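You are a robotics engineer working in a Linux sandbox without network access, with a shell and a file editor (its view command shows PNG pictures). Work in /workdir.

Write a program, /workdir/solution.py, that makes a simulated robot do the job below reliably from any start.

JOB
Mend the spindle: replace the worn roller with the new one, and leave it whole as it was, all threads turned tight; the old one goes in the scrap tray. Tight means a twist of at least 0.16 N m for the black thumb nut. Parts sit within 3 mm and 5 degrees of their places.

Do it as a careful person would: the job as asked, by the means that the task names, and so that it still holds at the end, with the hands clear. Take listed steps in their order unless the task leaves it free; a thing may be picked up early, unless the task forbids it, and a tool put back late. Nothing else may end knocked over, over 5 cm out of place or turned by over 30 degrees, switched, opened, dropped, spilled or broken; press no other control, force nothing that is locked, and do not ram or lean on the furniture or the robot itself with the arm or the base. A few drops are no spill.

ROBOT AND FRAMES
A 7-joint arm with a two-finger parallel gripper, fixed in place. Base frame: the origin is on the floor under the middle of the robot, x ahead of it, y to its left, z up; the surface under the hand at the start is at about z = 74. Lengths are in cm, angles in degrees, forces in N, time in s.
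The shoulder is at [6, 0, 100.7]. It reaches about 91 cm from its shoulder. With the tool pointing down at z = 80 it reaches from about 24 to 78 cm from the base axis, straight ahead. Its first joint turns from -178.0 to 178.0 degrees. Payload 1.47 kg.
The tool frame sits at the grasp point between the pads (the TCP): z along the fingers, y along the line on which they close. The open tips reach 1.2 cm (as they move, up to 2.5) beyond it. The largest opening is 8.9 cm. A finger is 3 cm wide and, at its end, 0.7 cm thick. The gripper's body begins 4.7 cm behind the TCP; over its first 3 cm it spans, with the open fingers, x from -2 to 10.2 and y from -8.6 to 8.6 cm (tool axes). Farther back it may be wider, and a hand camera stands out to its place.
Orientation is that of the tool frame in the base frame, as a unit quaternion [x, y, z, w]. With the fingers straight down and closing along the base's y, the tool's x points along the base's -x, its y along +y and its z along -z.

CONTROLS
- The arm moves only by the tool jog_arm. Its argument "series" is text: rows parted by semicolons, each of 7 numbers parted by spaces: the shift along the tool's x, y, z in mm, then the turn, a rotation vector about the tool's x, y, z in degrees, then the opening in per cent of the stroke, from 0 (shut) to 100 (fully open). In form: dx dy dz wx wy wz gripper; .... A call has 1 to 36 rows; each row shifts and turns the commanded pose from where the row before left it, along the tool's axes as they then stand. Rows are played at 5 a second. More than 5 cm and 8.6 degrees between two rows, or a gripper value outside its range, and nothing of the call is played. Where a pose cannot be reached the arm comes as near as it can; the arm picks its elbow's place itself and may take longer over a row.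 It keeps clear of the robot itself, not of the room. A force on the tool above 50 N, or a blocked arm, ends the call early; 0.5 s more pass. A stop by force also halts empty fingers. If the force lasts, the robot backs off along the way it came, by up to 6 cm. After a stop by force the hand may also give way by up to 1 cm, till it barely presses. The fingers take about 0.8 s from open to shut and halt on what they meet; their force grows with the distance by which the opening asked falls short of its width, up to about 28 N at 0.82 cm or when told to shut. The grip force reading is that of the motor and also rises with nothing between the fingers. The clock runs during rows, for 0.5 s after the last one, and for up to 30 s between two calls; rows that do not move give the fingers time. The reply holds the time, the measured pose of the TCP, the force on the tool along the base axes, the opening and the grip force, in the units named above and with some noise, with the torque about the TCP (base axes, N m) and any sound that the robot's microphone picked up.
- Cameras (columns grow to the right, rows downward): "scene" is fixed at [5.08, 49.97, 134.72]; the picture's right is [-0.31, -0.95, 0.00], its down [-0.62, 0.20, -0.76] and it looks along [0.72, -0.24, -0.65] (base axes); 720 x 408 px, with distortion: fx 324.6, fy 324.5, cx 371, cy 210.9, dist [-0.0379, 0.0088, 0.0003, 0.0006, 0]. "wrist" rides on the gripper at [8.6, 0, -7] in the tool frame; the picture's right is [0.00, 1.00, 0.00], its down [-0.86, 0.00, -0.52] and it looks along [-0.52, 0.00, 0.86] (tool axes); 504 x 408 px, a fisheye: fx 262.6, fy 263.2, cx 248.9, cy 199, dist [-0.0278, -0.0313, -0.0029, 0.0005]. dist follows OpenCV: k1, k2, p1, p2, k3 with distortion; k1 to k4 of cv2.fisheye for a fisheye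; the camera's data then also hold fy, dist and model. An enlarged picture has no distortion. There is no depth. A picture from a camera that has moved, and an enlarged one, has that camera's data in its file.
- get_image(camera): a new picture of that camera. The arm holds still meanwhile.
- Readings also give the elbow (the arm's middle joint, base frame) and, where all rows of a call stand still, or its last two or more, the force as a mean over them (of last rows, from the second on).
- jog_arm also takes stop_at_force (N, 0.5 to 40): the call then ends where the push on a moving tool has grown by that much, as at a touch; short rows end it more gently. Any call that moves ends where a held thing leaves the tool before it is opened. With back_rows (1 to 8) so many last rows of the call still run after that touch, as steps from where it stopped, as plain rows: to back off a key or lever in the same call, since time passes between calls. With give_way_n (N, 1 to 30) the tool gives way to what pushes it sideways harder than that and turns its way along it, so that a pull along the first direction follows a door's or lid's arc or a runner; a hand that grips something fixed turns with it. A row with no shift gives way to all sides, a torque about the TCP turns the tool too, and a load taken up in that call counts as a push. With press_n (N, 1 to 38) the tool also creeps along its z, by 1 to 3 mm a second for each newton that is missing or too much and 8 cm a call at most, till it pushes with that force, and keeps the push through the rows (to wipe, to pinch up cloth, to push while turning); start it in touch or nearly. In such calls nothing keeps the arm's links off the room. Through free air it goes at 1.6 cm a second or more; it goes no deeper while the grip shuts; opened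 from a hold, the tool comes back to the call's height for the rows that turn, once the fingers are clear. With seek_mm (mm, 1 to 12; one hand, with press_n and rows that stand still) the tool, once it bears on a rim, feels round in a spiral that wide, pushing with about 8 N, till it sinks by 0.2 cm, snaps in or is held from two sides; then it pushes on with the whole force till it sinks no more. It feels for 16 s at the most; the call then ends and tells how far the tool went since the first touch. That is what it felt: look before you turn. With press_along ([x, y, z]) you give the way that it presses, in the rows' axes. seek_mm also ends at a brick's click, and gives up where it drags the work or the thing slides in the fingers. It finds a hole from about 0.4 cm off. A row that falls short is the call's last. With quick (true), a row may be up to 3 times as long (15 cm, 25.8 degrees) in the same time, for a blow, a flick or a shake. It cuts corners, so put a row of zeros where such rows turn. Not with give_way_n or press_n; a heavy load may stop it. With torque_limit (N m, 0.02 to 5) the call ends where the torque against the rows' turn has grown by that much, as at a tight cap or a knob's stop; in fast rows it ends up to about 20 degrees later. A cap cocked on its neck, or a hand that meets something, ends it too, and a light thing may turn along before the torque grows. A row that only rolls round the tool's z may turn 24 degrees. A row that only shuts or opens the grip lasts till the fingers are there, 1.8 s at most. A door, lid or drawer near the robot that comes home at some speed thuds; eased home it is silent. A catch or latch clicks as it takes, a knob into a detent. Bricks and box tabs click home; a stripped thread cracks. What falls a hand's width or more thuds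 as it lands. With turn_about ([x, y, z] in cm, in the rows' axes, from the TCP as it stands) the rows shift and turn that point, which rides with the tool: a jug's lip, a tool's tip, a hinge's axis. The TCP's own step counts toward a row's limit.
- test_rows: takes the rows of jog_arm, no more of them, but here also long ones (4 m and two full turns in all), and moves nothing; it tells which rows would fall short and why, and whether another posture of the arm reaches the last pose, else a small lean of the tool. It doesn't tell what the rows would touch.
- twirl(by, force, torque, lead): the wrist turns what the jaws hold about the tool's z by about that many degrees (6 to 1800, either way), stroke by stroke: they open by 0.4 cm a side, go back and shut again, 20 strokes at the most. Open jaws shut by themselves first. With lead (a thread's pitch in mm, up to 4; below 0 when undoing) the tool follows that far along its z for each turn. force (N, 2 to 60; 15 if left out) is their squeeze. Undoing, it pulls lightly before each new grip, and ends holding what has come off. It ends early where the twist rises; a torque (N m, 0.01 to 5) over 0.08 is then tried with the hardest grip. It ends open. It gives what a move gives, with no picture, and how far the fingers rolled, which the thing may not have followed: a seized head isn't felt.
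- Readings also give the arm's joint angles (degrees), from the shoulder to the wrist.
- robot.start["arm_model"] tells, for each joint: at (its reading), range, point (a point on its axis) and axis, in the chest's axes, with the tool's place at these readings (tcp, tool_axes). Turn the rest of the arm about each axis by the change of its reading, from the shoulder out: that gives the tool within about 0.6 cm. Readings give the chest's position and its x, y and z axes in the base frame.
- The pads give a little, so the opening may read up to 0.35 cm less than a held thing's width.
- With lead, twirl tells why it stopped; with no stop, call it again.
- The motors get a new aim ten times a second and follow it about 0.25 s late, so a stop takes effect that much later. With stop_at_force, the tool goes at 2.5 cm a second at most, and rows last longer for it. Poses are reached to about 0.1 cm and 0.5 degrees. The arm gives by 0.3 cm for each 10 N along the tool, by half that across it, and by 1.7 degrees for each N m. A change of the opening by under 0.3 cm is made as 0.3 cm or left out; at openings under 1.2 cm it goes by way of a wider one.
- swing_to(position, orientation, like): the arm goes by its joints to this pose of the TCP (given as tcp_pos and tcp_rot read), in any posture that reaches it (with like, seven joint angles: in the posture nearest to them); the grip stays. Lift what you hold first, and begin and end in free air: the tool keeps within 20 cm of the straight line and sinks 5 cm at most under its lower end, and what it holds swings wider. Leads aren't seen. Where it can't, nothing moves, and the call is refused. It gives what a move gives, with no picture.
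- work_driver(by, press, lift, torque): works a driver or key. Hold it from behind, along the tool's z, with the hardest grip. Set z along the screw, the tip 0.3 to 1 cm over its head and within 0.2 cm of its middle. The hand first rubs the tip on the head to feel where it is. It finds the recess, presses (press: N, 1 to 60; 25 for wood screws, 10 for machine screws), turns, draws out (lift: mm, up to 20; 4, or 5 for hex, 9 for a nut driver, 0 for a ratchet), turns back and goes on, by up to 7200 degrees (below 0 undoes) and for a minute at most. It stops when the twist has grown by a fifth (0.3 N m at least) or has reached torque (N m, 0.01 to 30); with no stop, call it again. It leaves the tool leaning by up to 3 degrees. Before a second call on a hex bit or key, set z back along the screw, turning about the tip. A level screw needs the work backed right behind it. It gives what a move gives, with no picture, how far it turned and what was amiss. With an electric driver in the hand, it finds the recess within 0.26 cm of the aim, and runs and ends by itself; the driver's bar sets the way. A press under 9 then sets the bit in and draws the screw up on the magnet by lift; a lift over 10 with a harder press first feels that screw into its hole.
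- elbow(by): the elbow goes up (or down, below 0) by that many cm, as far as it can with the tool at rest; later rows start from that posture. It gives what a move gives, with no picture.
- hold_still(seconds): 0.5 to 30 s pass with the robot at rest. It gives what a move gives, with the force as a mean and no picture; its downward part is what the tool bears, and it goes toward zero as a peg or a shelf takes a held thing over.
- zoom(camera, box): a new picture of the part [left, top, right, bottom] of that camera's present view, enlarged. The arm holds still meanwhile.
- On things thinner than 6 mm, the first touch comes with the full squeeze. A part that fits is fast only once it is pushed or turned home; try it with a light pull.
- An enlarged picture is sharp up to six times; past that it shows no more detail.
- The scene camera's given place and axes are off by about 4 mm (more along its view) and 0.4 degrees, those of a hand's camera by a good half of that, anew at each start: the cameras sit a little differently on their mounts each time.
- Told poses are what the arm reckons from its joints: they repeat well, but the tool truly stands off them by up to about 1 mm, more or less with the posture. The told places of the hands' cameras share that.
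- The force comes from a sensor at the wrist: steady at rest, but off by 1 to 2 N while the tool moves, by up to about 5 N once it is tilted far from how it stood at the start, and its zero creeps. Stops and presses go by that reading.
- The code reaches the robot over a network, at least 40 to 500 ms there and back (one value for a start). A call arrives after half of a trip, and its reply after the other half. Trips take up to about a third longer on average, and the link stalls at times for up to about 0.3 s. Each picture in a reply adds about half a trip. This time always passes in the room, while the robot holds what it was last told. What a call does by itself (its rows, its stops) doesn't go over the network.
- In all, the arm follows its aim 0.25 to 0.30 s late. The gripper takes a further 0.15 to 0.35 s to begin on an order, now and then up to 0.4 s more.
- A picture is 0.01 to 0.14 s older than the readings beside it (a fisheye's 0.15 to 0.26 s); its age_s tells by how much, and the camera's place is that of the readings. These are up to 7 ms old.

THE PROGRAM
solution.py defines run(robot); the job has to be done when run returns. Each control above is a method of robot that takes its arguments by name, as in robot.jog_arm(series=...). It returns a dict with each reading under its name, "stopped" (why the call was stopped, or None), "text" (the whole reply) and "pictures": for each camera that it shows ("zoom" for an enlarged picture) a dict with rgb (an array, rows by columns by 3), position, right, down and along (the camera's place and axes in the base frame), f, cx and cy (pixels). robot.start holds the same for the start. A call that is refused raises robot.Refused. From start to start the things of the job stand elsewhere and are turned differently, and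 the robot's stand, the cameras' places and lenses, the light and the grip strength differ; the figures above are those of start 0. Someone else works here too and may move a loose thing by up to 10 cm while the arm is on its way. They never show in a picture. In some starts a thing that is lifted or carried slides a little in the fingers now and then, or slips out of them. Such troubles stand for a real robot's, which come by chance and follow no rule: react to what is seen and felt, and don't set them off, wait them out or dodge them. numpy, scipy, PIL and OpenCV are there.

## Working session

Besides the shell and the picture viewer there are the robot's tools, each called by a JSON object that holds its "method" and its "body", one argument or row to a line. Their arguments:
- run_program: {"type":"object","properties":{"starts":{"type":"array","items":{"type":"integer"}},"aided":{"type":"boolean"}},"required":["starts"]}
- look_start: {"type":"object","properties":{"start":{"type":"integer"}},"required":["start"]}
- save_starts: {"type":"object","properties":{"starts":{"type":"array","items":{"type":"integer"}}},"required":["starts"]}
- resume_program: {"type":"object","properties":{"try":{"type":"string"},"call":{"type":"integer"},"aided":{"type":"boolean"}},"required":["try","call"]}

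Start 0 reads:
time_s: 0.0
tcp_pos: [42.07, 0.72, 106.8]
tcp_rot: [0.0, 1.0, 0.0, 0.0]
force: [0.0, 0.0, 0.0]
torque: [0.0, 0.0, 0.0]
finger_gap: 8.87
grasp_force: 0.0
joint angles: [80.4, -49.9, -51.3, 119.9, -36.9, 95.4, -142.4]
elbow: [6.7, -20.71, 122.11]
chest position: [0.01, -0.01, 100.7]
chest axes: [[1.0, 0.0, 0.0], [0.0, 1.0, 0.0], [0.0, 0.0, 1.0]]
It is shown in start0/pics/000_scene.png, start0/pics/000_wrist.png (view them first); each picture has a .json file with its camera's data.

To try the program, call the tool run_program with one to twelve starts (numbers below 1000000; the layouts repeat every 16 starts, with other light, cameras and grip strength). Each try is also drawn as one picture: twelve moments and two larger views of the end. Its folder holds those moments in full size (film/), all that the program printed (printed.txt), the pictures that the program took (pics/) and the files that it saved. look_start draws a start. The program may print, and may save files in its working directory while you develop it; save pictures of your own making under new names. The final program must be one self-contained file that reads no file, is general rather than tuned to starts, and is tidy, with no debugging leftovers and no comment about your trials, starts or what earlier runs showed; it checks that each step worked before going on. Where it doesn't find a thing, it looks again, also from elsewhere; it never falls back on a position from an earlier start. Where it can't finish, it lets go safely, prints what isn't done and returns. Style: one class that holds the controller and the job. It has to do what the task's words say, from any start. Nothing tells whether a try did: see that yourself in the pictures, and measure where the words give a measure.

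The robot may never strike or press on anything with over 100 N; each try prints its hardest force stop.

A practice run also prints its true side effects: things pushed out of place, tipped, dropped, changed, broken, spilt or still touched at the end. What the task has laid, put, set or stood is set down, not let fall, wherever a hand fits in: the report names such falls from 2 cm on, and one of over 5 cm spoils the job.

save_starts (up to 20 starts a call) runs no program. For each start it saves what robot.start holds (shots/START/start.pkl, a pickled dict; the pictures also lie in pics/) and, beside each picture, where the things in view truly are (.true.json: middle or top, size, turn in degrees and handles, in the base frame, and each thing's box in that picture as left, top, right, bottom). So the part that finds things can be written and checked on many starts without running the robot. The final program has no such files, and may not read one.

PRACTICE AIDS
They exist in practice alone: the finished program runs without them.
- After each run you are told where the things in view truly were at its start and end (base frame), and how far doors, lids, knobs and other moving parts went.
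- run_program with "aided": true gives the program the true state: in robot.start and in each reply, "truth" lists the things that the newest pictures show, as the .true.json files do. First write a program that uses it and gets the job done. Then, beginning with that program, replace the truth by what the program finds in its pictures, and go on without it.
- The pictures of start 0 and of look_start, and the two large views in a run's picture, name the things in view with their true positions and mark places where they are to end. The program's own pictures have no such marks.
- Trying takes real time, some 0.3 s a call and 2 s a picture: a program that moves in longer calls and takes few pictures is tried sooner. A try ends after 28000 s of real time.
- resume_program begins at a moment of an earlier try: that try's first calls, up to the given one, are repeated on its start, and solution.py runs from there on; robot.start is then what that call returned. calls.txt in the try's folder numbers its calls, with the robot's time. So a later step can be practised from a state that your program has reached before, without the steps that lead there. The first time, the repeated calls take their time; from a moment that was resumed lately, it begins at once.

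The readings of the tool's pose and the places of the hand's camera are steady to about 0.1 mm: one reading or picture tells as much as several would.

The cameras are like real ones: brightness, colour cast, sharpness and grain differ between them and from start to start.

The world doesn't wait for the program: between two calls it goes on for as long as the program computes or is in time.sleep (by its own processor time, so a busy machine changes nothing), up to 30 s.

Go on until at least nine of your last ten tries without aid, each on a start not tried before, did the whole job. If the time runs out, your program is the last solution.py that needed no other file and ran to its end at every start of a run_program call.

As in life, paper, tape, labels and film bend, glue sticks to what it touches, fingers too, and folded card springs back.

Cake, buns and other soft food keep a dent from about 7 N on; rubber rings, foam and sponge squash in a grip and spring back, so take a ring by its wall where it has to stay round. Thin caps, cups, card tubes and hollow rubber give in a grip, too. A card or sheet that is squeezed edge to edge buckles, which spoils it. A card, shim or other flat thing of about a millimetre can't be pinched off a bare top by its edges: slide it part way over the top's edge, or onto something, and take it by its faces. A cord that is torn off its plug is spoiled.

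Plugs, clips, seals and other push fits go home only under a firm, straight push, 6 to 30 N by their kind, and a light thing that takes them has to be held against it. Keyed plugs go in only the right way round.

```bash
cd /workdir; ls -laR . | head -50; cat start0/pics/*.json; nproc; free -g; python3 -c "import cv2, scipy, numpy; print(cv2.__version__, scipy.__version__, numpy.__version__)"; python3 --version; pip list 2>/dev/null
```

```text
.:
total 16
drwxr-xr-x  4 agent agent 4096 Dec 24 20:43 .
drwxr-xr-x 22 root  root  4096 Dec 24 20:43 ..
drwxr-xr-x  2 agent agent 4096 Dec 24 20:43 pics
drwxr-xr-x  3 agent agent 4096 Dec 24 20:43 start0

./pics:
total 8
drwxr-xr-x 2 agent agent 4096 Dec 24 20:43 .
drwxr-xr-x 4 agent agent 4096 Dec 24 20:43 ..

./start0:
total 12
drwxr-xr-x 3 agent agent 4096 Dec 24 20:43 .
drwxr-xr-x 4 agent agent 4096 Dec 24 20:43 ..
drwxr-xr-x 2 agent agent 4096 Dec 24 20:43 pics

./start0/pics:
total 720
drwxr-xr-x 2 agent agent   4096 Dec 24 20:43 .
drwxr-xr-x 3 agent agent   4096 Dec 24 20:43 ..
-rw-r--r-- 1 agent agent    271 Jan  1  1970 000_scene.json
-rw-r--r-- 1 agent agent 388720 Jan  1  1970 000_scene.png
-rw-r--r-- 1 agent agent    271 Jan  1  1970 000_wrist.json
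-rw-r--r-- 1 agent agent 330384 Jan  1  1970 000_wrist.png
{"position": [5.08, 49.97, 134.72], "right": [-0.3124, -0.95, 0.0], "down": [-0.617, 0.2029, -0.7604], "along": [0.7223, -0.2375, -0.6495], "f": 324.6, "cx": 371.0, "cy": 210.9, "fy": 324.5, "dist": [-0.0379, 0.0088, 0.0003, 0.0006, 0], "model": "radial", "age_s": 0.089}{"position": [33.45, 0.72, 113.8], "right": [0.0007, 1.0, -0.0001], "down": [0.8559, -0.0006, 0.5171], "along": [0.5172, -0.0005, -0.8559], "f": 262.6, "cx": 248.9, "cy": 199.0, "fy": 263.2, "dist": [-0.0278, -0.0313, -0.0029, 0.0005], "model": "fisheye", "age_s": 0.229}2
               total        used        free      shared  buff/cache   available
Mem:               3           0           3           0           0           3
Swap:              0           0           0
4.12.0 1.16.1 2.3.5
Python 3.13.15
```

View /workdir/start0/pics/000_scene.png

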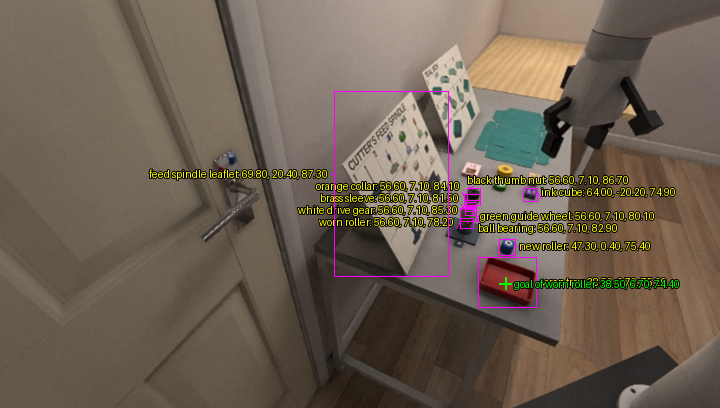

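View /workdir/start0/pics/000_wrist.png

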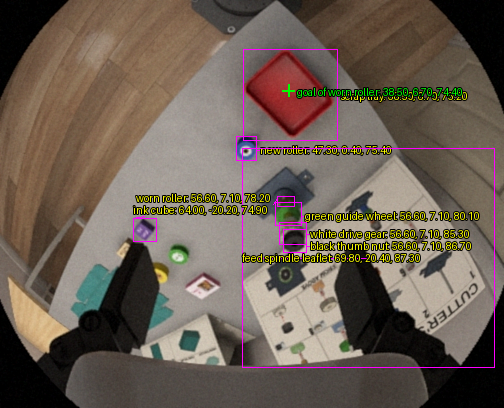

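{"method": "save_starts", "body": {
  "starts": [0,1,2,3,4,5,6,7,8,9,10,11,12,13,14,15]
}}

```text
shots/0: start.pkl, pics/000_scene.true.json, pics/000_wrist.true.json
shots/1: start.pkl, pics/000_scene.true.json, pics/000_wrist.true.json
shots/2: start.pkl, pics/000_scene.true.json, pics/000_wrist.true.json
shots/3: start.pkl, pics/000_scene.true.json, pics/000_wrist.true.json
shots/4: start.pkl, pics/000_scene.true.json, pics/000_wrist.true.json
shots/5: start.pkl, pics/000_scene.true.json, pics/000_wrist.true.json
shots/6: start.pkl, pics/000_scene.true.json, pics/000_wrist.true.json
shots/7: start.pkl, pics/000_scene.true.json, pics/000_wrist.true.json
shots/8: start.pkl, pics/000_scene.true.json, pics/000_wrist.true.json
shots/9: start.pkl, pics/000_scene.true.json, pics/000_wrist.true.json
shots/10: start.pkl, pics/000_scene.true.json, pics/000_wrist.true.json
shots/11: start.pkl, pics/000_scene.true.json, pics/000_wrist.true.json
shots/12: start.pkl, pics/000_scene.true.json, pics/000_wrist.true.json
shots/13: start.pkl, pics/000_scene.true.json, pics/000_wrist.true.json
shots/14: start.pkl, pics/000_scene.true.json, pics/000_wrist.true.json
shots/15: start.pkl, pics/000_scene.true.json, pics/000_wrist.true.json
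```

{"method": "look_start", "body": {
  "start": 1
}}

```text
time_s: 0.0
tcp_pos: [25.29, 42.36, 108.86]
tcp_rot: [0.001, 1.0, 0.0, 0.0]
force: [0.0, 0.0, 0.0]
torque: [0.0, 0.0, 0.0]
finger_gap: 8.88
grasp_force: 0.1
joint angles: [65.2, -2.5, 0.3, 99.8, 0.0, 82.7, -114.5]
elbow: [7.6, 3.6, 130.19]
chest position: [0.01, -0.01, 100.69]
chest axes: [[1.0, 0.0, 0.0], [0.0, 1.0, 0.0], [0.0, 0.0, 1.0]]
pictures: runs/002_start1/pics/000_scene.png, runs/002_start1/pics/000_wrist.png
```

```bash
cd /workdir; ls -R shots/0 runs; cat shots/0/pics/000_wrist.true.json; echo; cat shots/0/pics/000_scene.true.json; python3 -c "
import pickle
d=pickle.load(open('shots/0/start.pkl','rb'))
for k,v in d.items():
    if k=='pictures':
        for c,p in v.items(): print(c,{a:(b if a!='rgb' else b.shape) for a,b in p.items()})
    else: print(k,v)
"
```

```text
runs:
002_start1

runs/002_start1:
pics

runs/002_start1/pics:
000_scene.json
000_scene.png
000_wrist.json
000_wrist.png

shots/0:
pics
start.pkl

shots/0/pics:
000_scene.json
000_scene.png
000_scene.true.json
000_wrist.json
000_wrist.png
000_wrist.true.json
{"time_s": 0.0, "things": [{"name": "new roller", "centre": [47.3, 0.4, 75.4], "size": [3.0, 2.9, 2.8], "yaw": -5.0, "tilt": 0, "foot_top_z": [74.0, 76.8], "box": [236, 136, 256, 160]}, {"name": "green guide wheel", "centre": [56.6, 7.1, 80.1], "size": [4.0, 3.8, 1.0], "yaw": -45.0, "tilt": 0, "foot_top_z": [79.6, 80.6], "box": [275, 202, 301, 225]}, {"name": "brass sleeve", "centre": [56.6, 7.1, 81.5], "size": [1.6, 1.5, 1.8], "yaw": -45.0, "tilt": 0, "foot_top_z": [80.6, 82.4]}, {"name": "ball bearing", "centre": [56.6, 7.1, 82.9], "size": [2.2, 2.1, 1.1], "yaw": -45.0, "tilt": 0, "foot_top_z": [82.4, 83.5]}, {"name": "orange collar", "centre": [56.6, 7.1, 84.1], "size":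 [2.5, 2.4, 1.2], "yaw": -45.0, "tilt": 0, "foot_top_z": [83.5, 84.7]}, {"name": "white drive gear", "centre": [56.6, 7.1, 85.3], "size": [3.6, 3.4, 1.2], "yaw": -45.0, "tilt": 0, "foot_top_z": [84.7, 85.9], "box": [279, 222, 306, 244]}, {"name": "black thumb nut", "centre": [56.6, 7.1, 86.7], "size": [3.0, 2.9, 1.4], "yaw": -45.0, "tilt": 0, "foot_top_z": [86.0, 87.4], "box": [283, 229, 306, 252]}, {"name": "worn roller", "centre": [56.6, 7.1, 78.2], "size": [3.0, 2.9, 2.8], "yaw": -45.0, "tilt": 0, "foot_top_z": [76.8, 79.6], "box": [277, 196, 294, 206]}, {"name": "scrap tray", "top": [38.5, 6.7, 74.4], "size": [8.0, 10.0], "yaw": -45.0}, {"name": "scrap tray", "centre": [38.5, 6.7, 75.2], "size": [9.0, 11.0, 2.5], "yaw": -45.0, "tilt": 0, "foot_top_z": [74.0, 76.5], "box": [243, 49, 337, 140]}, {"name": "feed spindle leaflet", "centre": [69.8, 20.4, 87.3], "size": [42.0, 19.3, 26.5], "yaw": -42.0, "tilt": 0, "foot_top_z": [74.0, 100.5], "box": [242, 148, 494, 367]}, {"name": "ink cube", "centre": [64.0, -20.2, 74.9], "size": [3.3, 3.3, 1.9], "yaw": -45.0, "tilt": 0, "foot_top_z": [74.0, 75.9], "box": [133, 218, 156, 241]}]}
{"time_s": 0.0, "things": [{"name": "new roller", "centre": [47.3, 0.4, 75.4], "size": [3.0, 2.9, 2.8], "yaw": -5.0, "tilt": 0, "foot_top_z": [74.0, 76.8], "box": [499, 239, 515, 255]}, {"name": "green guide wheel", "centre": [56.6, 7.1, 80.1], "size": [4.0, 3.8, 1.0], "yaw": -45.0, "tilt": 0, "foot_top_z": [79.6, 80.6], "box": [460, 208, 476, 221]}, {"name": "brass sleeve", "centre": [56.6, 7.1, 81.5], "size": [1.6, 1.5, 1.8], "yaw": -45.0, "tilt": 0, "foot_top_z": [80.6, 82.4], "box": [465, 209, 473, 215]}, {"name": "ball bearing", "centre": [56.6, 7.1, 82.9], "size": [2.2, 2.1, 1.1], "yaw": -45.0, "tilt": 0, "foot_top_z": [82.4, 83.5], "box": [465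, 206, 474, 211]}, {"name": "orange collar", "centre": [56.6, 7.1, 84.1], "size": [2.5, 2.4, 1.2], "yaw": -45.0, "tilt": 0, "foot_top_z": [83.5, 84.7], "box": [466, 202, 476, 207]}, {"name": "white drive gear", "centre": [56.6, 7.1, 85.3], "size": [3.6, 3.4, 1.2], "yaw": -45.0, "tilt": 0, "foot_top_z": [84.7, 85.9], "box": [464, 194, 480, 205]}, {"name": "black thumb nut", "centre": [56.6, 7.1, 86.7], "size": [3.0, 2.9, 1.4], "yaw": -45.0, "tilt": 0, "foot_top_z": [86.0, 87.4], "box": [467, 188, 480, 200]}, {"name": "worn roller", "centre": [56.6, 7.1, 78.2], "size": [3.0, 2.9, 2.8], "yaw": -45.0, "tilt": 0, "foot_top_z": [76.8, 79.6], "box": [460, 218, 473, 228]}, {"name": "scrap tray", "top": [38.5, 6.7, 74.4], "size": [8.0, 10.0], "yaw": -45.0}, {"name": "scrap tray", "centre": [38.5, 6.7, 75.2], "size": [9.0, 11.0, 2.5], "yaw": -45.0, "tilt": 0, "foot_top_z": [74.0, 76.5], "box": [478, 257, 536, 307]}, {"name": "feed spindle leaflet", "centre": [69.8, 20.4, 87.3], "size": [42.0, 19.3, 26.5], "yaw": -42.0, "tilt": 0, "foot_top_z": [74.0, 100.5], "box": [334, 91, 448, 276]}, {"name": "ink cube", "centre": [64.0, -20.2, 74.9], "size": [3.3, 3.3, 1.9], "yaw": -45.0, "tilt": 0, "foot_top_z": [74.0, 75.9], "box": [523, 188, 537, 201]}]}stopped None
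text time_s: 0.0
tcp_pos: [42.07, 0.72, 106.8]
tcp_rot: [0.0, 1.0, 0.0, 0.0]
force: [0.0, 0.0, 0.0]
torque: [0.0, 0.0, 0.0]
finger_gap: 8.87
grasp_force: 0.0
joint angles: [80.4, -49.9, -51.3, 119.9, -36.9, 95.4, -142.4]
elbow: [6.7, -20.71, 122.11]
chest position: [0.01, -0.01, 100.7]
chest axes: [[1.0, 0.0, 0.0], [0.0, 1.0, 0.0], [0.0, 0.0, 1.0]]
time_s 0.0
tcp_pos [42.07, 0.72, 106.8]
tcp_rot [0.0, 1.0, 0.0, 0.0]
force [0.0, 0.0, 0.0]
torque [0.0, 0.0, 0.0]
finger_gap 8.87
grasp_force 0.0
joint angles [80.4, -49.9, -51.3, 119.9, -36.9, 95.4, -142.4]
elbow [6.7, -20.71, 122.11]
chest position [0.01, -0.01, 100.7]
chest axes [[1.0, 0.0, 0.0], [0.0, 1.0, 0.0], [0.0, 0.0, 1.0]]
scene {'position': array([  5.08,  49.97, 134.72]), 'right': array([-0.3124, -0.95  ,  0.    ]), 'down': array([-0.617 ,  0.2029, -0.7604]), 'along': array([ 0.7223, -0.2375, -0.6495]), 'f': 324.6, 'cx': 371.0, 'cy': 210.9, 'fy': 324.5, 'dist': array([-0.0379,  0.0088,  0.0003,  0.0006,  0.    ]), 'model': 'radial', 'age_s': 0.089, 'rgb': (408, 720, 3)}
wrist {'position': array([ 33.45,   0.72, 113.8 ]), 'right': array([ 7.e-04,  1.e+00, -1.e-04]), 'down': array([ 8.559e-01, -6.000e-04,  5.171e-01]), 'along': array([ 5.172e-01, -5.000e-04, -8.559e-01]), 'f': 262.6, 'cx': 248.9, 'cy': 199.0, 'fy': 263.2, 'dist': array([-0.0278, -0.0313, -0.0029,  0.0005]), 'model': 'fisheye', 'age_s': 0.229, 'rgb': (408, 504, 3)}
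arm_model {'at': [80.44, -49.93, -51.28, 119.9, -36.86, 95.38, -142.35], 'range': [[-175.0, 175.0], [-116.0, 118.0], [-175.0, 175.0], [-3.0, 181.0], [-175.0, 175.0], [-95.0, 178.0], [-175.0, 175.0]], 'point': [[6.0, 0.0, 0.0], [6.0, 0.0, 0.0], [2.28, -22.11, 18.86], [6.67, -20.71, 21.37], [36.04, -3.92, 30.77], [36.04, -3.92, 30.77], [42.06, 0.73, 21.07]], 'axis': [[0.0, 0.0, 1.0], [-0.9861, 0.166, 0.0], [-0.1271, -0.7547, 0.6437], [-0.5334, 0.5991, 0.5971], [0.7883, 0.6081, 0.0941], [-0.6108, 0.7918, -0.0001], [0.0003, 0.0001, -1.0]], 'slides': [False, False, False, False, False, False, False], 'tcp': [42.07, 0.73, 6.09], 'tool_axes': [[-1.0, 0.0, -0.0003], [0.0, 1.0, 0.0001], [0.0003, 0.0001, -1.0]]}
```

View /workdir/runs/002_start1/pics/000_scene.png

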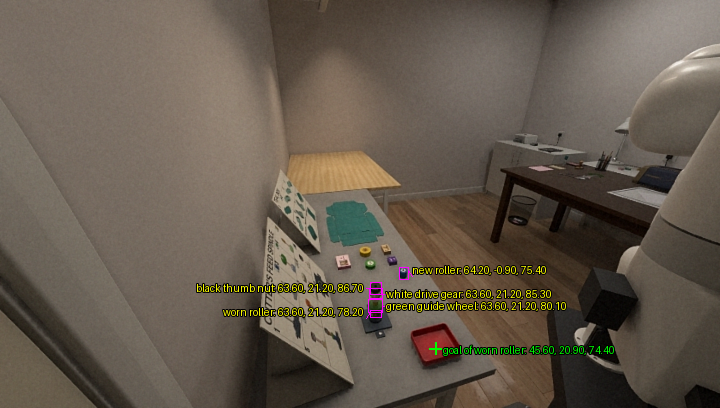

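```bash
cd /workdir; cat > sum.py <<'E'
import json,pickle,numpy as np
from PIL import Image
for s in range(16):
    d=pickle.load(open(f'shots/{s}/start.pkl','rb'))
    print('==',s,d['tcp_pos'],d['tcp_rot'],d['joint angles'],'chest',d['chest position'], 'scene',d['pictures']['scene']['position'],d['pictures']['scene']['f'],'wrist f',d['pictures']['wrist']['f'])
    seen={}
    for c in('scene','wrist'):
        for t in json.load(open(f'shots/{s}/pics/000_{c}.true.json'))['things']:
            if 'centre' in t: seen[t['name']]=t
    for n,t in sorted(seen.items(),key=lambda x:x[1]['centre'][2]): print('   ',n,t['centre'],t['size'],t['yaw'],t['foot_top_z'])
for c,(w,h) in dict(scene=(720,408),wrist=(504,408)).items():
  for k in range(2):
    n=8
    cols=2 if c=='scene' else 3
    rows=-(-n//cols)
    M=Image.new('RGB',(w*cols,h*rows))
    for i in range(n):
        d=pickle.load(open(f'shots/{k*8+i}/start.pkl','rb'))
        M.paste(Image.fromarray(d['pictures'][c]['rgb']),(w*(i%cols),h*(i//cols)))
    M.save(f'pics/m_{c}{k}.png')
E
python3 sum.py
```

```text
== 0 [42.07, 0.72, 106.8] [0.0, 1.0, 0.0, 0.0] [80.4, -49.9, -51.3, 119.9, -36.9, 95.4, -142.4] chest [0.01, -0.01, 100.7] scene [  5.08  49.97 134.72] 324.6 wrist f 262.6
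    ink cube [64.0, -20.2, 74.9] [3.3, 3.3, 1.9] -45.0 [74.0, 75.9]
    scrap tray [38.5, 6.7, 75.2] [9.0, 11.0, 2.5] -45.0 [74.0, 76.5]
    new roller [47.3, 0.4, 75.4] [3.0, 2.9, 2.8] -5.0 [74.0, 76.8]
    worn roller [56.6, 7.1, 78.2] [3.0, 2.9, 2.8] -45.0 [76.8, 79.6]
    green guide wheel [56.6, 7.1, 80.1] [4.0, 3.8, 1.0] -45.0 [79.6, 80.6]
    brass sleeve [56.6, 7.1, 81.5] [1.6, 1.5, 1.8] -45.0 [80.6, 82.4]
    ball bearing [56.6, 7.1, 82.9] [2.2, 2.1, 1.1] -45.0 [82.4, 83.5]
    orange collar [56.6, 7.1, 84.1] [2.5, 2.4, 1.2] -45.0 [83.5, 84.7]
    white drive gear [56.6, 7.1, 85.3] [3.6, 3.4, 1.2] -45.0 [84.7, 85.9]
    black thumb nut [56.6, 7.1, 86.7] [3.0, 2.9, 1.4] -45.0 [86.0, 87.4]
    feed spindle leaflet [69.8, 20.4, 87.3] [42.0, 19.3, 26.5] -42.0 [74.0, 100.5]
== 1 [25.29, 42.36, 108.86] [0.001, 1.0, 0.0, 0.0] [65.2, -2.5, 0.3, 99.8, 0.0, 82.7, -114.5] chest [0.01, -0.01, 100.69] scene [ 40.06  64.9  134.75] 239.2 wrist f 262.6
    new roller [64.2, -0.9, 75.4] [3.0, 2.9, 2.8] -1.0 [74.0, 76.8]
    worn roller [63.6, 21.2, 78.2] [3.0, 2.9, 2.8] -45.0 [76.8, 79.6]
    green guide wheel [63.6, 21.2, 80.1] [4.0, 3.8, 1.0] -45.0 [79.6, 80.6]
    white drive gear [63.6, 21.2, 85.3] [3.6, 3.4, 1.2] -45.0 [84.7, 85.9]
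    black thumb nut [63.6, 21.2, 86.7] [3.0, 2.9, 1.4] -45.0 [86.0, 87.4]
== 2 [40.4, -22.51, 105.98] [-0.002, 1.0, -0.001, -0.002] [-40.3, -13.2, 6.4, 115.5, 1.3, 77.8, 145.5] chest [-0.02, -0.01, 100.7] scene [ 40.05  49.92 150.71] 365.7 wrist f 262.6
    new roller [75.1, -5.8, 75.4] [3.0, 2.9, 2.8] -127.0 [74.0, 76.8]
    worn roller [67.2, 10.6, 78.2] [3.0, 2.9, 2.8] -45.0 [76.8, 79.6]
    green guide wheel [67.2, 10.6, 80.1] [4.0, 3.8, 1.0] -45.0 [79.6, 80.6]
    brass sleeve [67.2, 10.6, 81.5] [1.6, 1.5, 1.8] -45.0 [80.6, 82.4]
    ball bearing [67.2, 10.6, 82.9] [2.2, 2.1, 1.1] -45.0 [82.4, 83.5]
    orange collar [67.2, 10.6, 84.1] [2.5, 2.4, 1.2] -45.0 [83.5, 84.7]
    white drive gear [67.2, 10.6, 85.3] [3.6, 3.4, 1.2] -45.0 [84.7, 85.9]
    black thumb nut [67.2, 10.6, 86.7] [3.0, 2.9, 1.4] -45.0 [86.0, 87.4]
== 3 [35.65, -29.49, 111.2] [0.0, 1.0, 0.0, 0.0] [-31.1, -11.3, -12.0, 104.9, -2.4, 86.2, 137.2] chest [0.01, 0.01, 100.7] scene [  5.1  -50.01 134.72] 353.2 wrist f 262.6
    scrap tray [52.0, -22.5, 75.2] [9.0, 11.0, 2.5] -90.0 [74.0, 76.5]
    new roller [52.0, -52.5, 75.4] [3.0, 2.9, 2.8] 54.0 [74.0, 76.8]
    worn roller [65.0, -35.0, 78.2] [3.0, 2.9, 2.8] -90.0 [76.8, 79.6]
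    green guide wheel [65.0, -35.0, 80.1] [4.0, 3.8, 1.0] -90.0 [79.6, 80.6]
    brass sleeve [65.0, -35.0, 81.5] [1.6, 1.5, 1.8] -90.0 [80.6, 82.4]
    ball bearing [65.0, -35.0, 82.9] [2.2, 2.1, 1.1] -90.0 [82.4, 83.5]
    orange collar [65.0, -35.0, 84.1] [2.5, 2.4, 1.2] -90.0 [83.5, 84.7]
    white drive gear [65.0, -35.0, 85.3] [3.6, 3.4, 1.2] -90.0 [84.7, 85.9]
    black thumb nut [65.0, -35.0, 86.7] [3.0, 2.9, 1.4] -90.0 [86.0, 87.4]
== 4 [29.64, 30.74, 105.79] [0.0, 1.0, 0.0, 0.0] [52.2, -17.7, 0.2, 120.0, 0.1, 77.7, -127.7] chest [0.0, -0.02, 100.69] scene [  5.05 -64.92 134.72] 300.1 wrist f 262.6
    new roller [74.2, 12.6, 75.4] [3.0, 2.9, 2.8] -22.0 [74.0, 76.8]
    worn roller [74.2, 3.5, 78.2] [3.0, 2.9, 2.8] -45.0 [76.8, 79.6]
    green guide wheel [74.2, 3.5, 80.1] [4.0, 3.8, 1.0] -45.0 [79.6, 80.6]
    white drive gear [74.2, 3.5, 85.3] [3.6, 3.4, 1.2] -45.0 [84.7, 85.9]
    black thumb nut [74.2, 3.5, 86.7] [3.0, 2.9, 1.4] -45.0 [86.0, 87.4]
== 5 [47.27, -13.4, 110.97] [0.0, 1.0, 0.0, 0.0] [-58.2, -10.3, 35.9, 102.3, 6.0, 86.1, 156.8] chest [0.01, -0.01, 100.7] scene [  5.01 -64.89 134.74] 307.4 wrist f 262.6
    new roller [62.8, 10.7, 75.4] [3.0, 2.9, 2.8] -118.0 [74.0, 76.8]
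    worn roller [67.2, 17.7, 78.2] [3.0, 2.9, 2.8] -45.0 [76.8, 79.6]
    green guide wheel [67.2, 17.7, 80.1] [4.0, 3.8, 1.0] -45.0 [79.6, 80.6]
    brass sleeve [67.2, 17.7, 81.5] [1.6, 1.5, 1.8] -45.0 [80.6, 82.4]
    ball bearing [67.2, 17.7, 82.9] [2.2, 2.1, 1.1] -45.0 [82.4, 83.5]
    orange collar [67.2, 17.7, 84.1] [2.5, 2.4, 1.2] -45.0 [83.5, 84.7]
    white drive gear [67.2, 17.7, 85.3] [3.6, 3.4, 1.2] -45.0 [84.7, 85.9]
    black thumb nut [67.2, 17.7, 86.7] [3.0, 2.9, 1.4] -45.0 [86.0, 87.4]
== 6 [37.97, 9.71, 114.11] [0.0, 1.0, 0.0, 0.0] [82.0, -40.0, -40.0, 111.4, -24.8, 100.3, -135.5] chest [0.02, -0.01, 100.7] scene [ 22.07 -49.9  134.78] 282.5 wrist f 262.6
    scrap tray [52.7, 13.8, 75.2] [9.0, 11.0, 2.5] -45.0 [74.0, 76.5]
    new roller [75.7, 5.9, 75.4] [3.0, 2.9, 2.8] 165.0 [74.0, 76.8]
    worn roller [70.7, 14.1, 78.2] [3.0, 2.9, 2.8] -45.0 [76.8, 79.6]
    green guide wheel [70.7, 14.1, 80.1] [4.0, 3.8, 1.0] -45.0 [79.6, 80.6]
    brass sleeve [70.7, 14.1, 81.5] [1.6, 1.5, 1.8] -45.0 [80.6, 82.4]
    white drive gear [70.7, 14.1, 85.3] [3.6, 3.4, 1.2] -45.0 [84.7, 85.9]
    black thumb nut [70.7, 14.1, 86.7] [3.0, 2.9, 1.4] -45.0 [86.0, 87.4]
== 7 [33.84, 19.7, 113.18] [-0.001, 1.0, 0.0, 0.0] [55.8, -26.1, -14.8, 113.8, -6.5, 91.5, -137.8] chest [0.01, 0.01, 100.69] scene [  5.1  -64.93 134.77] 367.2 wrist f 262.6
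    ink cube [41.0, 15.5, 74.9] [3.3, 3.3, 1.9] -90.0 [74.0, 75.9]
    ribbon [50.0, 15.5, 74.9] [4.2, 4.2, 1.8] -90.0 [74.0, 75.8]
    hello stamp [41.0, 7.5, 75.0] [5.0, 3.0, 2.0] -90.0 [74.0, 76.0]
    yellow roll [50.0, 7.0, 75.1] [4.7, 4.7, 2.2] -90.0 [74.0, 76.2]
    new roller [59.5, 23.3, 75.4] [3.0, 2.9, 2.8] -30.0 [74.0, 76.8]
    worn roller [55.0, 40.0, 78.2] [3.0, 2.9, 2.8] -90.0 [76.8, 79.6]
    green guide wheel [55.0, 40.0, 80.1] [4.0, 3.8, 1.0] -90.0 [79.6, 80.6]
    brass sleeve [55.0, 40.0, 81.5] [1.6, 1.5, 1.8] -90.0 [80.6, 82.4]
    ball bearing [55.0, 40.0, 82.9] [2.2, 2.1, 1.1] -90.0 [82.4, 83.5]
    orange collar [55.0, 40.0, 84.1] [2.5, 2.4, 1.2] -90.0 [83.5, 84.7]
    white drive gear [55.0, 40.0, 85.3] [3.6, 3.4, 1.2] -90.0 [84.7, 85.9]
    black thumb nut [55.0, 40.0, 86.7] [3.0, 2.9, 1.4] -90.0 [86.0, 87.4]
== 8 [42.25, -26.0, 108.14] [-0.001, 1.0, 0.0, 0.001] [-38.3, -6.4, 2.4, 105.2, 0.3, 81.1, 144.0] chest [-0.0, -0.0, 100.69] scene [  5.07  64.93 134.72] 333.6 wrist f 262.6
    scrap tray [49.1, -3.9, 75.2] [9.0, 11.0, 2.5] -45.0 [74.0, 76.5]
    new roller [60.7, -11.8, 75.4] [3.0, 2.9, 2.8] -10.0 [74.0, 76.8]
    worn roller [67.2, -3.5, 78.2] [3.0, 2.9, 2.8] -45.0 [76.8, 79.6]
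    green guide wheel [67.2, -3.5, 80.1] [4.0, 3.8, 1.0] -45.0 [79.6, 80.6]
    white drive gear [67.2, -3.5, 85.3] [3.6, 3.4, 1.2] -45.0 [84.7, 85.9]
    black thumb nut [67.2, -3.5, 86.7] [3.0, 2.9, 1.4] -45.0 [86.0, 87.4]
== 9 [48.5, -8.8, 107.57] [0.0, 1.0, 0.0, -0.001] [-54.1, -11.4, 38.1, 108.4, 7.0, 80.7, 162.2] chest [0.0, -0.02, 100.71] scene [ 22.   -64.92 150.71] 352.2 wrist f 262.6
    ink cube [64.0, -13.1, 74.9] [3.3, 3.3, 1.9] -45.0 [74.0, 75.9]
    ribbon [70.4, -6.7, 74.9] [4.2, 4.2, 1.8] -45.0 [74.0, 75.8]
    hello stamp [69.6, -18.7, 75.0] [5.0, 3.0, 2.0] -45.0 [74.0, 76.0]
    yellow roll [76.4, -12.7, 75.1] [4.7, 4.7, 2.2] -45.0 [74.0, 76.2]
    scrap tray [38.5, 13.8, 75.2] [9.0, 11.0, 2.5] -45.0 [74.0, 76.5]
    new roller [46.2, 5.2, 75.4] [3.0, 2.9, 2.8] 93.0 [74.0, 76.8]
    worn roller [56.6, 14.1, 78.2] [3.0, 2.9, 2.8] -45.0 [76.8, 79.6]
    green guide wheel [56.6, 14.1, 80.1] [4.0, 3.8, 1.0] -45.0 [79.6, 80.6]
    brass sleeve [56.6, 14.1, 81.5] [1.6, 1.5, 1.8] -45.0 [80.6, 82.4]
    ball bearing [56.6, 14.1, 82.9] [2.2, 2.1, 1.1] -45.0 [82.4, 83.5]
    orange collar [56.6, 14.1, 84.1] [2.5, 2.4, 1.2] -45.0 [83.5, 84.7]
    white drive gear [56.6, 14.1, 85.3] [3.6, 3.4, 1.2] -45.0 [84.7, 85.9]
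    black thumb nut [56.6, 14.1, 86.7] [3.0, 2.9, 1.4] -45.0 [86.0, 87.4]
== 10 [34.85, 28.67, 109.97] [-0.001, 1.0, 0.001, 0.002] [45.2, -13.8, -0.2, 109.7, -0.1, 83.9, -135.2] chest [0.01, 0.0, 100.7] scene [  5.   -49.9  134.73] 287.2 wrist f 262.6
    new roller [53.4, 20.9, 75.4] [3.0, 2.9, 2.8] 41.0 [74.0, 76.8]
    worn roller [60.1, 10.6, 78.2] [3.0, 2.9, 2.8] -45.0 [76.8, 79.6]
    green guide wheel [60.1, 10.6, 80.1] [4.0, 3.8, 1.0] -45.0 [79.6, 80.6]
    brass sleeve [60.1, 10.6, 81.5] [1.6, 1.5, 1.8] -45.0 [80.6, 82.4]
    ball bearing [60.1, 10.6, 82.9] [2.2, 2.1, 1.1] -45.0 [82.4, 83.5]
    orange collar [60.1, 10.6, 84.1] [2.5, 2.4, 1.2] -45.0 [83.5, 84.7]
    white drive gear [60.1, 10.6, 85.3] [3.6, 3.4, 1.2] -45.0 [84.7, 85.9]
    black thumb nut [60.1, 10.6, 86.7] [3.0, 2.9, 1.4] -45.0 [86.0, 87.4]Traceback (most recent call last):
  File "/workdir/sum.py", line 10, in <module>
    for n,t in sorted(seen.items(),key=lambda x:x[1]['centre'][2]): print('   ',n,t['centre'],t['size'],t['yaw'],t['foot_top_z'])
                                                                                              ~^^^^^^^^
KeyError: 'size'
```

```bash
cd /workdir; cat > sum.py <<'E'
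import json,pickle,numpy as np
from PIL import Image
for s in range(16):
    d=pickle.load(open(f'shots/{s}/start.pkl','rb'))
    seen={}
    for c in('scene','wrist'):
        for t in json.load(open(f'shots/{s}/pics/000_{c}.true.json'))['things']:
            if 'centre' in t and 'size' in t: seen[t['name']]=t
            elif 'top' not in t: print('  odd',t)
    if s>10:
      print('==',s,d['tcp_pos'],d['tcp_rot'],d['joint angles'],'chest',d['chest position'], 'scene',d['pictures']['scene']['position'],d['pictures']['scene']['f'],'wrist f',d['pictures']['wrist']['f'])
      for n,t in sorted(seen.items(),key=lambda x:x[1]['centre'][2]): print('   ',n,t['centre'],t['size'],t['yaw'],t['foot_top_z'])
for c,(w,h) in dict(scene=(720,408),wrist=(504,408)).items():
  for k in range(2):
    n=8
    cols=2 if c=='scene' else 3
    rows=-(-n//cols)
    M=Image.new('RGB',(w*cols,h*rows))
    for i in range(n):
        d=pickle.load(open(f'shots/{k*8+i}/start.pkl','rb'))
        M.paste(Image.fromarray(d['pictures'][c]['rgb']),(w*(i%cols),h*(i//cols)))
    M.save(f'pics/m_{c}{k}.png')
E
python3 sum.py
```

```text
  odd {'name': 'door lever', 'centre': [57.3, 66.0, 102.1], 'handles': [[49.6, 62.6, 102.2]], 'moves': 'turns', 'axis': [-0.71, -0.71, 0.0], 'pivot': [58.7, 61.8, 102.0], 'now': -0.0, 'shut_open': [0.0, 40.0], 'box': [463, 98, 495, 107]}
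  odd {'name': 'door lever', 'centre': [57.3, 66.0, 102.1], 'handles': [[49.6, 62.6, 102.2]], 'moves': 'turns', 'axis': [-0.71, -0.71, 0.0], 'pivot': [58.7, 61.8, 102.0], 'now': -0.0, 'shut_open': [0.0, 40.0], 'box': [434, 256, 496, 329]}
== 11 [28.04, 39.59, 106.69] [-0.001, 1.0, 0.0, 0.0] [59.5, -5.1, 1.3, 106.2, 0.1, 78.9, -119.3] chest [0.01, 0.02, 100.71] scene [ 39.98  64.91 134.72] 279.1 wrist f 262.6
    new roller [59.5, 21.3, 75.4] [3.0, 2.9, 2.8] 11.0 [74.0, 76.8]
    worn roller [74.2, 10.6, 78.2] [3.0, 2.9, 2.8] -45.0 [76.8, 79.6]
    green guide wheel [74.2, 10.6, 80.1] [4.0, 3.8, 1.0] -45.0 [79.6, 80.6]
    brass sleeve [74.2, 10.6, 81.5] [1.6, 1.5, 1.8] -45.0 [80.6, 82.4]
    ball bearing [74.2, 10.6, 82.9] [2.2, 2.1, 1.1] -45.0 [82.4, 83.5]
    orange collar [74.2, 10.6, 84.1] [2.5, 2.4, 1.2] -45.0 [83.5, 84.7]
    white drive gear [74.2, 10.6, 85.3] [3.6, 3.4, 1.2] -45.0 [84.7, 85.9]
    black thumb nut [74.2, 10.6, 86.7] [3.0, 2.9, 1.4] -45.0 [86.0, 87.4]
  odd {'name': 'door lever', 'centre': [64.4, 66.0, 102.1], 'handles': [[56.7, 62.6, 102.2]], 'moves': 'turns', 'axis': [-0.71, -0.71, 0.0], 'pivot': [65.8, 61.8, 102.0], 'now': -0.0, 'shut_open': [0.0, 40.0], 'box': [119, 131, 166, 144]}
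  odd {'name': 'door lever', 'centre': [64.4, 66.0, 102.1], 'handles': [[56.7, 62.6, 102.2]], 'moves': 'turns', 'axis': [-0.71, -0.71, 0.0], 'pivot': [65.8, 61.8, 102.0], 'now': -0.0, 'shut_open': [0.0, 40.0], 'box': [412, 301, 440, 328]}
== 12 [35.67, 39.75, 109.11] [-0.001, 1.0, 0.0, 0.0] [53.1, 3.7, 0.2, 92.3, 0.0, 84.0, -126.9] chest [0.0, -0.01, 100.7] scene [ 22.09 -64.93 134.74] 342.0 wrist f 262.6
    new roller [71.0, 1.8, 75.4] [3.0, 2.9, 2.8] -33.0 [74.0, 76.8]
    worn roller [67.2, 10.6, 78.2] [3.0, 2.9, 2.8] -45.0 [76.8, 79.6]
    green guide wheel [67.2, 10.6, 80.1] [4.0, 3.8, 1.0] -45.0 [79.6, 80.6]
    brass sleeve [67.2, 10.6, 81.5] [1.6, 1.5, 1.8] -45.0 [80.6, 82.4]
    ball bearing [67.2, 10.6, 82.9] [2.2, 2.1, 1.1] -45.0 [82.4, 83.5]
    orange collar [67.2, 10.6, 84.1] [2.5, 2.4, 1.2] -45.0 [83.5, 84.7]
    white drive gear [67.2, 10.6, 85.3] [3.6, 3.4, 1.2] -45.0 [84.7, 85.9]
    black thumb nut [67.2, 10.6, 86.7] [3.0, 2.9, 1.4] -45.0 [86.0, 87.4]
== 13 [45.5, 4.85, 111.03] [0.0, 1.0, 0.0, 0.0] [85.0, -35.2, -55.0, 107.2, -28.3, 94.3, -146.7] chest [-0.01, 0.01, 100.68] scene [  5.05 -64.88 134.77] 366.8 wrist f 262.6
    scrap tray [42.1, 10.3, 75.2] [9.0, 11.0, 2.5] -45.0 [74.0, 76.5]
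    new roller [68.1, -2.6, 75.4] [3.0, 2.9, 2.8] -134.0 [74.0, 76.8]
    worn roller [60.1, 10.6, 78.2] [3.0, 2.9, 2.8] -45.0 [76.8, 79.6]
    green guide wheel [60.1, 10.6, 80.1] [4.0, 3.8, 1.0] -45.0 [79.6, 80.6]
    brass sleeve [60.1, 10.6, 81.5] [1.6, 1.5, 1.8] -45.0 [80.6, 82.4]
    ball bearing [60.1, 10.6, 82.9] [2.2, 2.1, 1.1] -45.0 [82.4, 83.5]
    orange collar [60.1, 10.6, 84.1] [2.5, 2.4, 1.2] -45.0 [83.5, 84.7]
    white drive gear [60.1, 10.6, 85.3] [3.6, 3.4, 1.2] -45.0 [84.7, 85.9]
    black thumb nut [60.1, 10.6, 86.7] [3.0, 2.9, 1.4] -45.0 [86.0, 87.4]
== 14 [43.93, 27.75, 108.96] [0.0, 1.0, 0.0, 0.0] [35.7, -1.6, 0.5, 98.7, 0.0, 82.9, -143.9] chest [-0.02, 0.01, 100.69] scene [  5.01 -64.9  134.73] 327.7 wrist f 262.6
    new roller [60.2, 14.1, 75.4] [3.0, 2.9, 2.8] -152.0 [74.0, 76.8]
    worn roller [74.2, 10.6, 78.2] [3.0, 2.9, 2.8] -45.0 [76.8, 79.6]
    green guide wheel [74.2, 10.6, 80.1] [4.0, 3.8, 1.0] -45.0 [79.6, 80.6]
    brass sleeve [74.2, 10.6, 81.5] [1.6, 1.5, 1.8] -45.0 [80.6, 82.4]
    ball bearing [74.2, 10.6, 82.9] [2.2, 2.1, 1.1] -45.0 [82.4, 83.5]
    orange collar [74.2, 10.6, 84.1] [2.5, 2.4, 1.2] -45.0 [83.5, 84.7]
    white drive gear [74.2, 10.6, 85.3] [3.6, 3.4, 1.2] -45.0 [84.7, 85.9]
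    black thumb nut [74.2, 10.6, 86.7] [3.0, 2.9, 1.4] -45.0 [86.0, 87.4]
== 15 [40.46, -2.86, 110.0] [0.0, 1.0, 0.0, 0.0] [-90.2, -55.7, 47.8, 115.8, 39.3, 104.8, 133.4] chest [-0.01, -0.0, 100.69] scene [ 22.07  49.95 150.72] 366.5 wrist f 262.6
    scrap tray [60.5, 5.4, 75.2] [9.0, 11.0, 2.5] -168.0 [74.0, 76.5]
    new roller [58.0, -9.7, 75.4] [3.0, 2.9, 2.8] -70.0 [74.0, 76.8]
    worn roller [70.7, 7.1, 78.2] [3.0, 2.9, 2.8] -45.0 [76.8, 79.6]
    green guide wheel [70.7, 7.1, 80.1] [4.0, 3.8, 1.0] -45.0 [79.6, 80.6]
    brass sleeve [70.7, 7.1, 81.5] [1.6, 1.5, 1.8] -45.0 [80.6, 82.4]
    white drive gear [70.7, 7.1, 85.3] [3.6, 3.4, 1.2] -45.0 [84.7, 85.9]
    black thumb nut [70.7, 7.1, 86.7] [3.0, 2.9, 1.4] -45.0 [86.0, 87.4]
```

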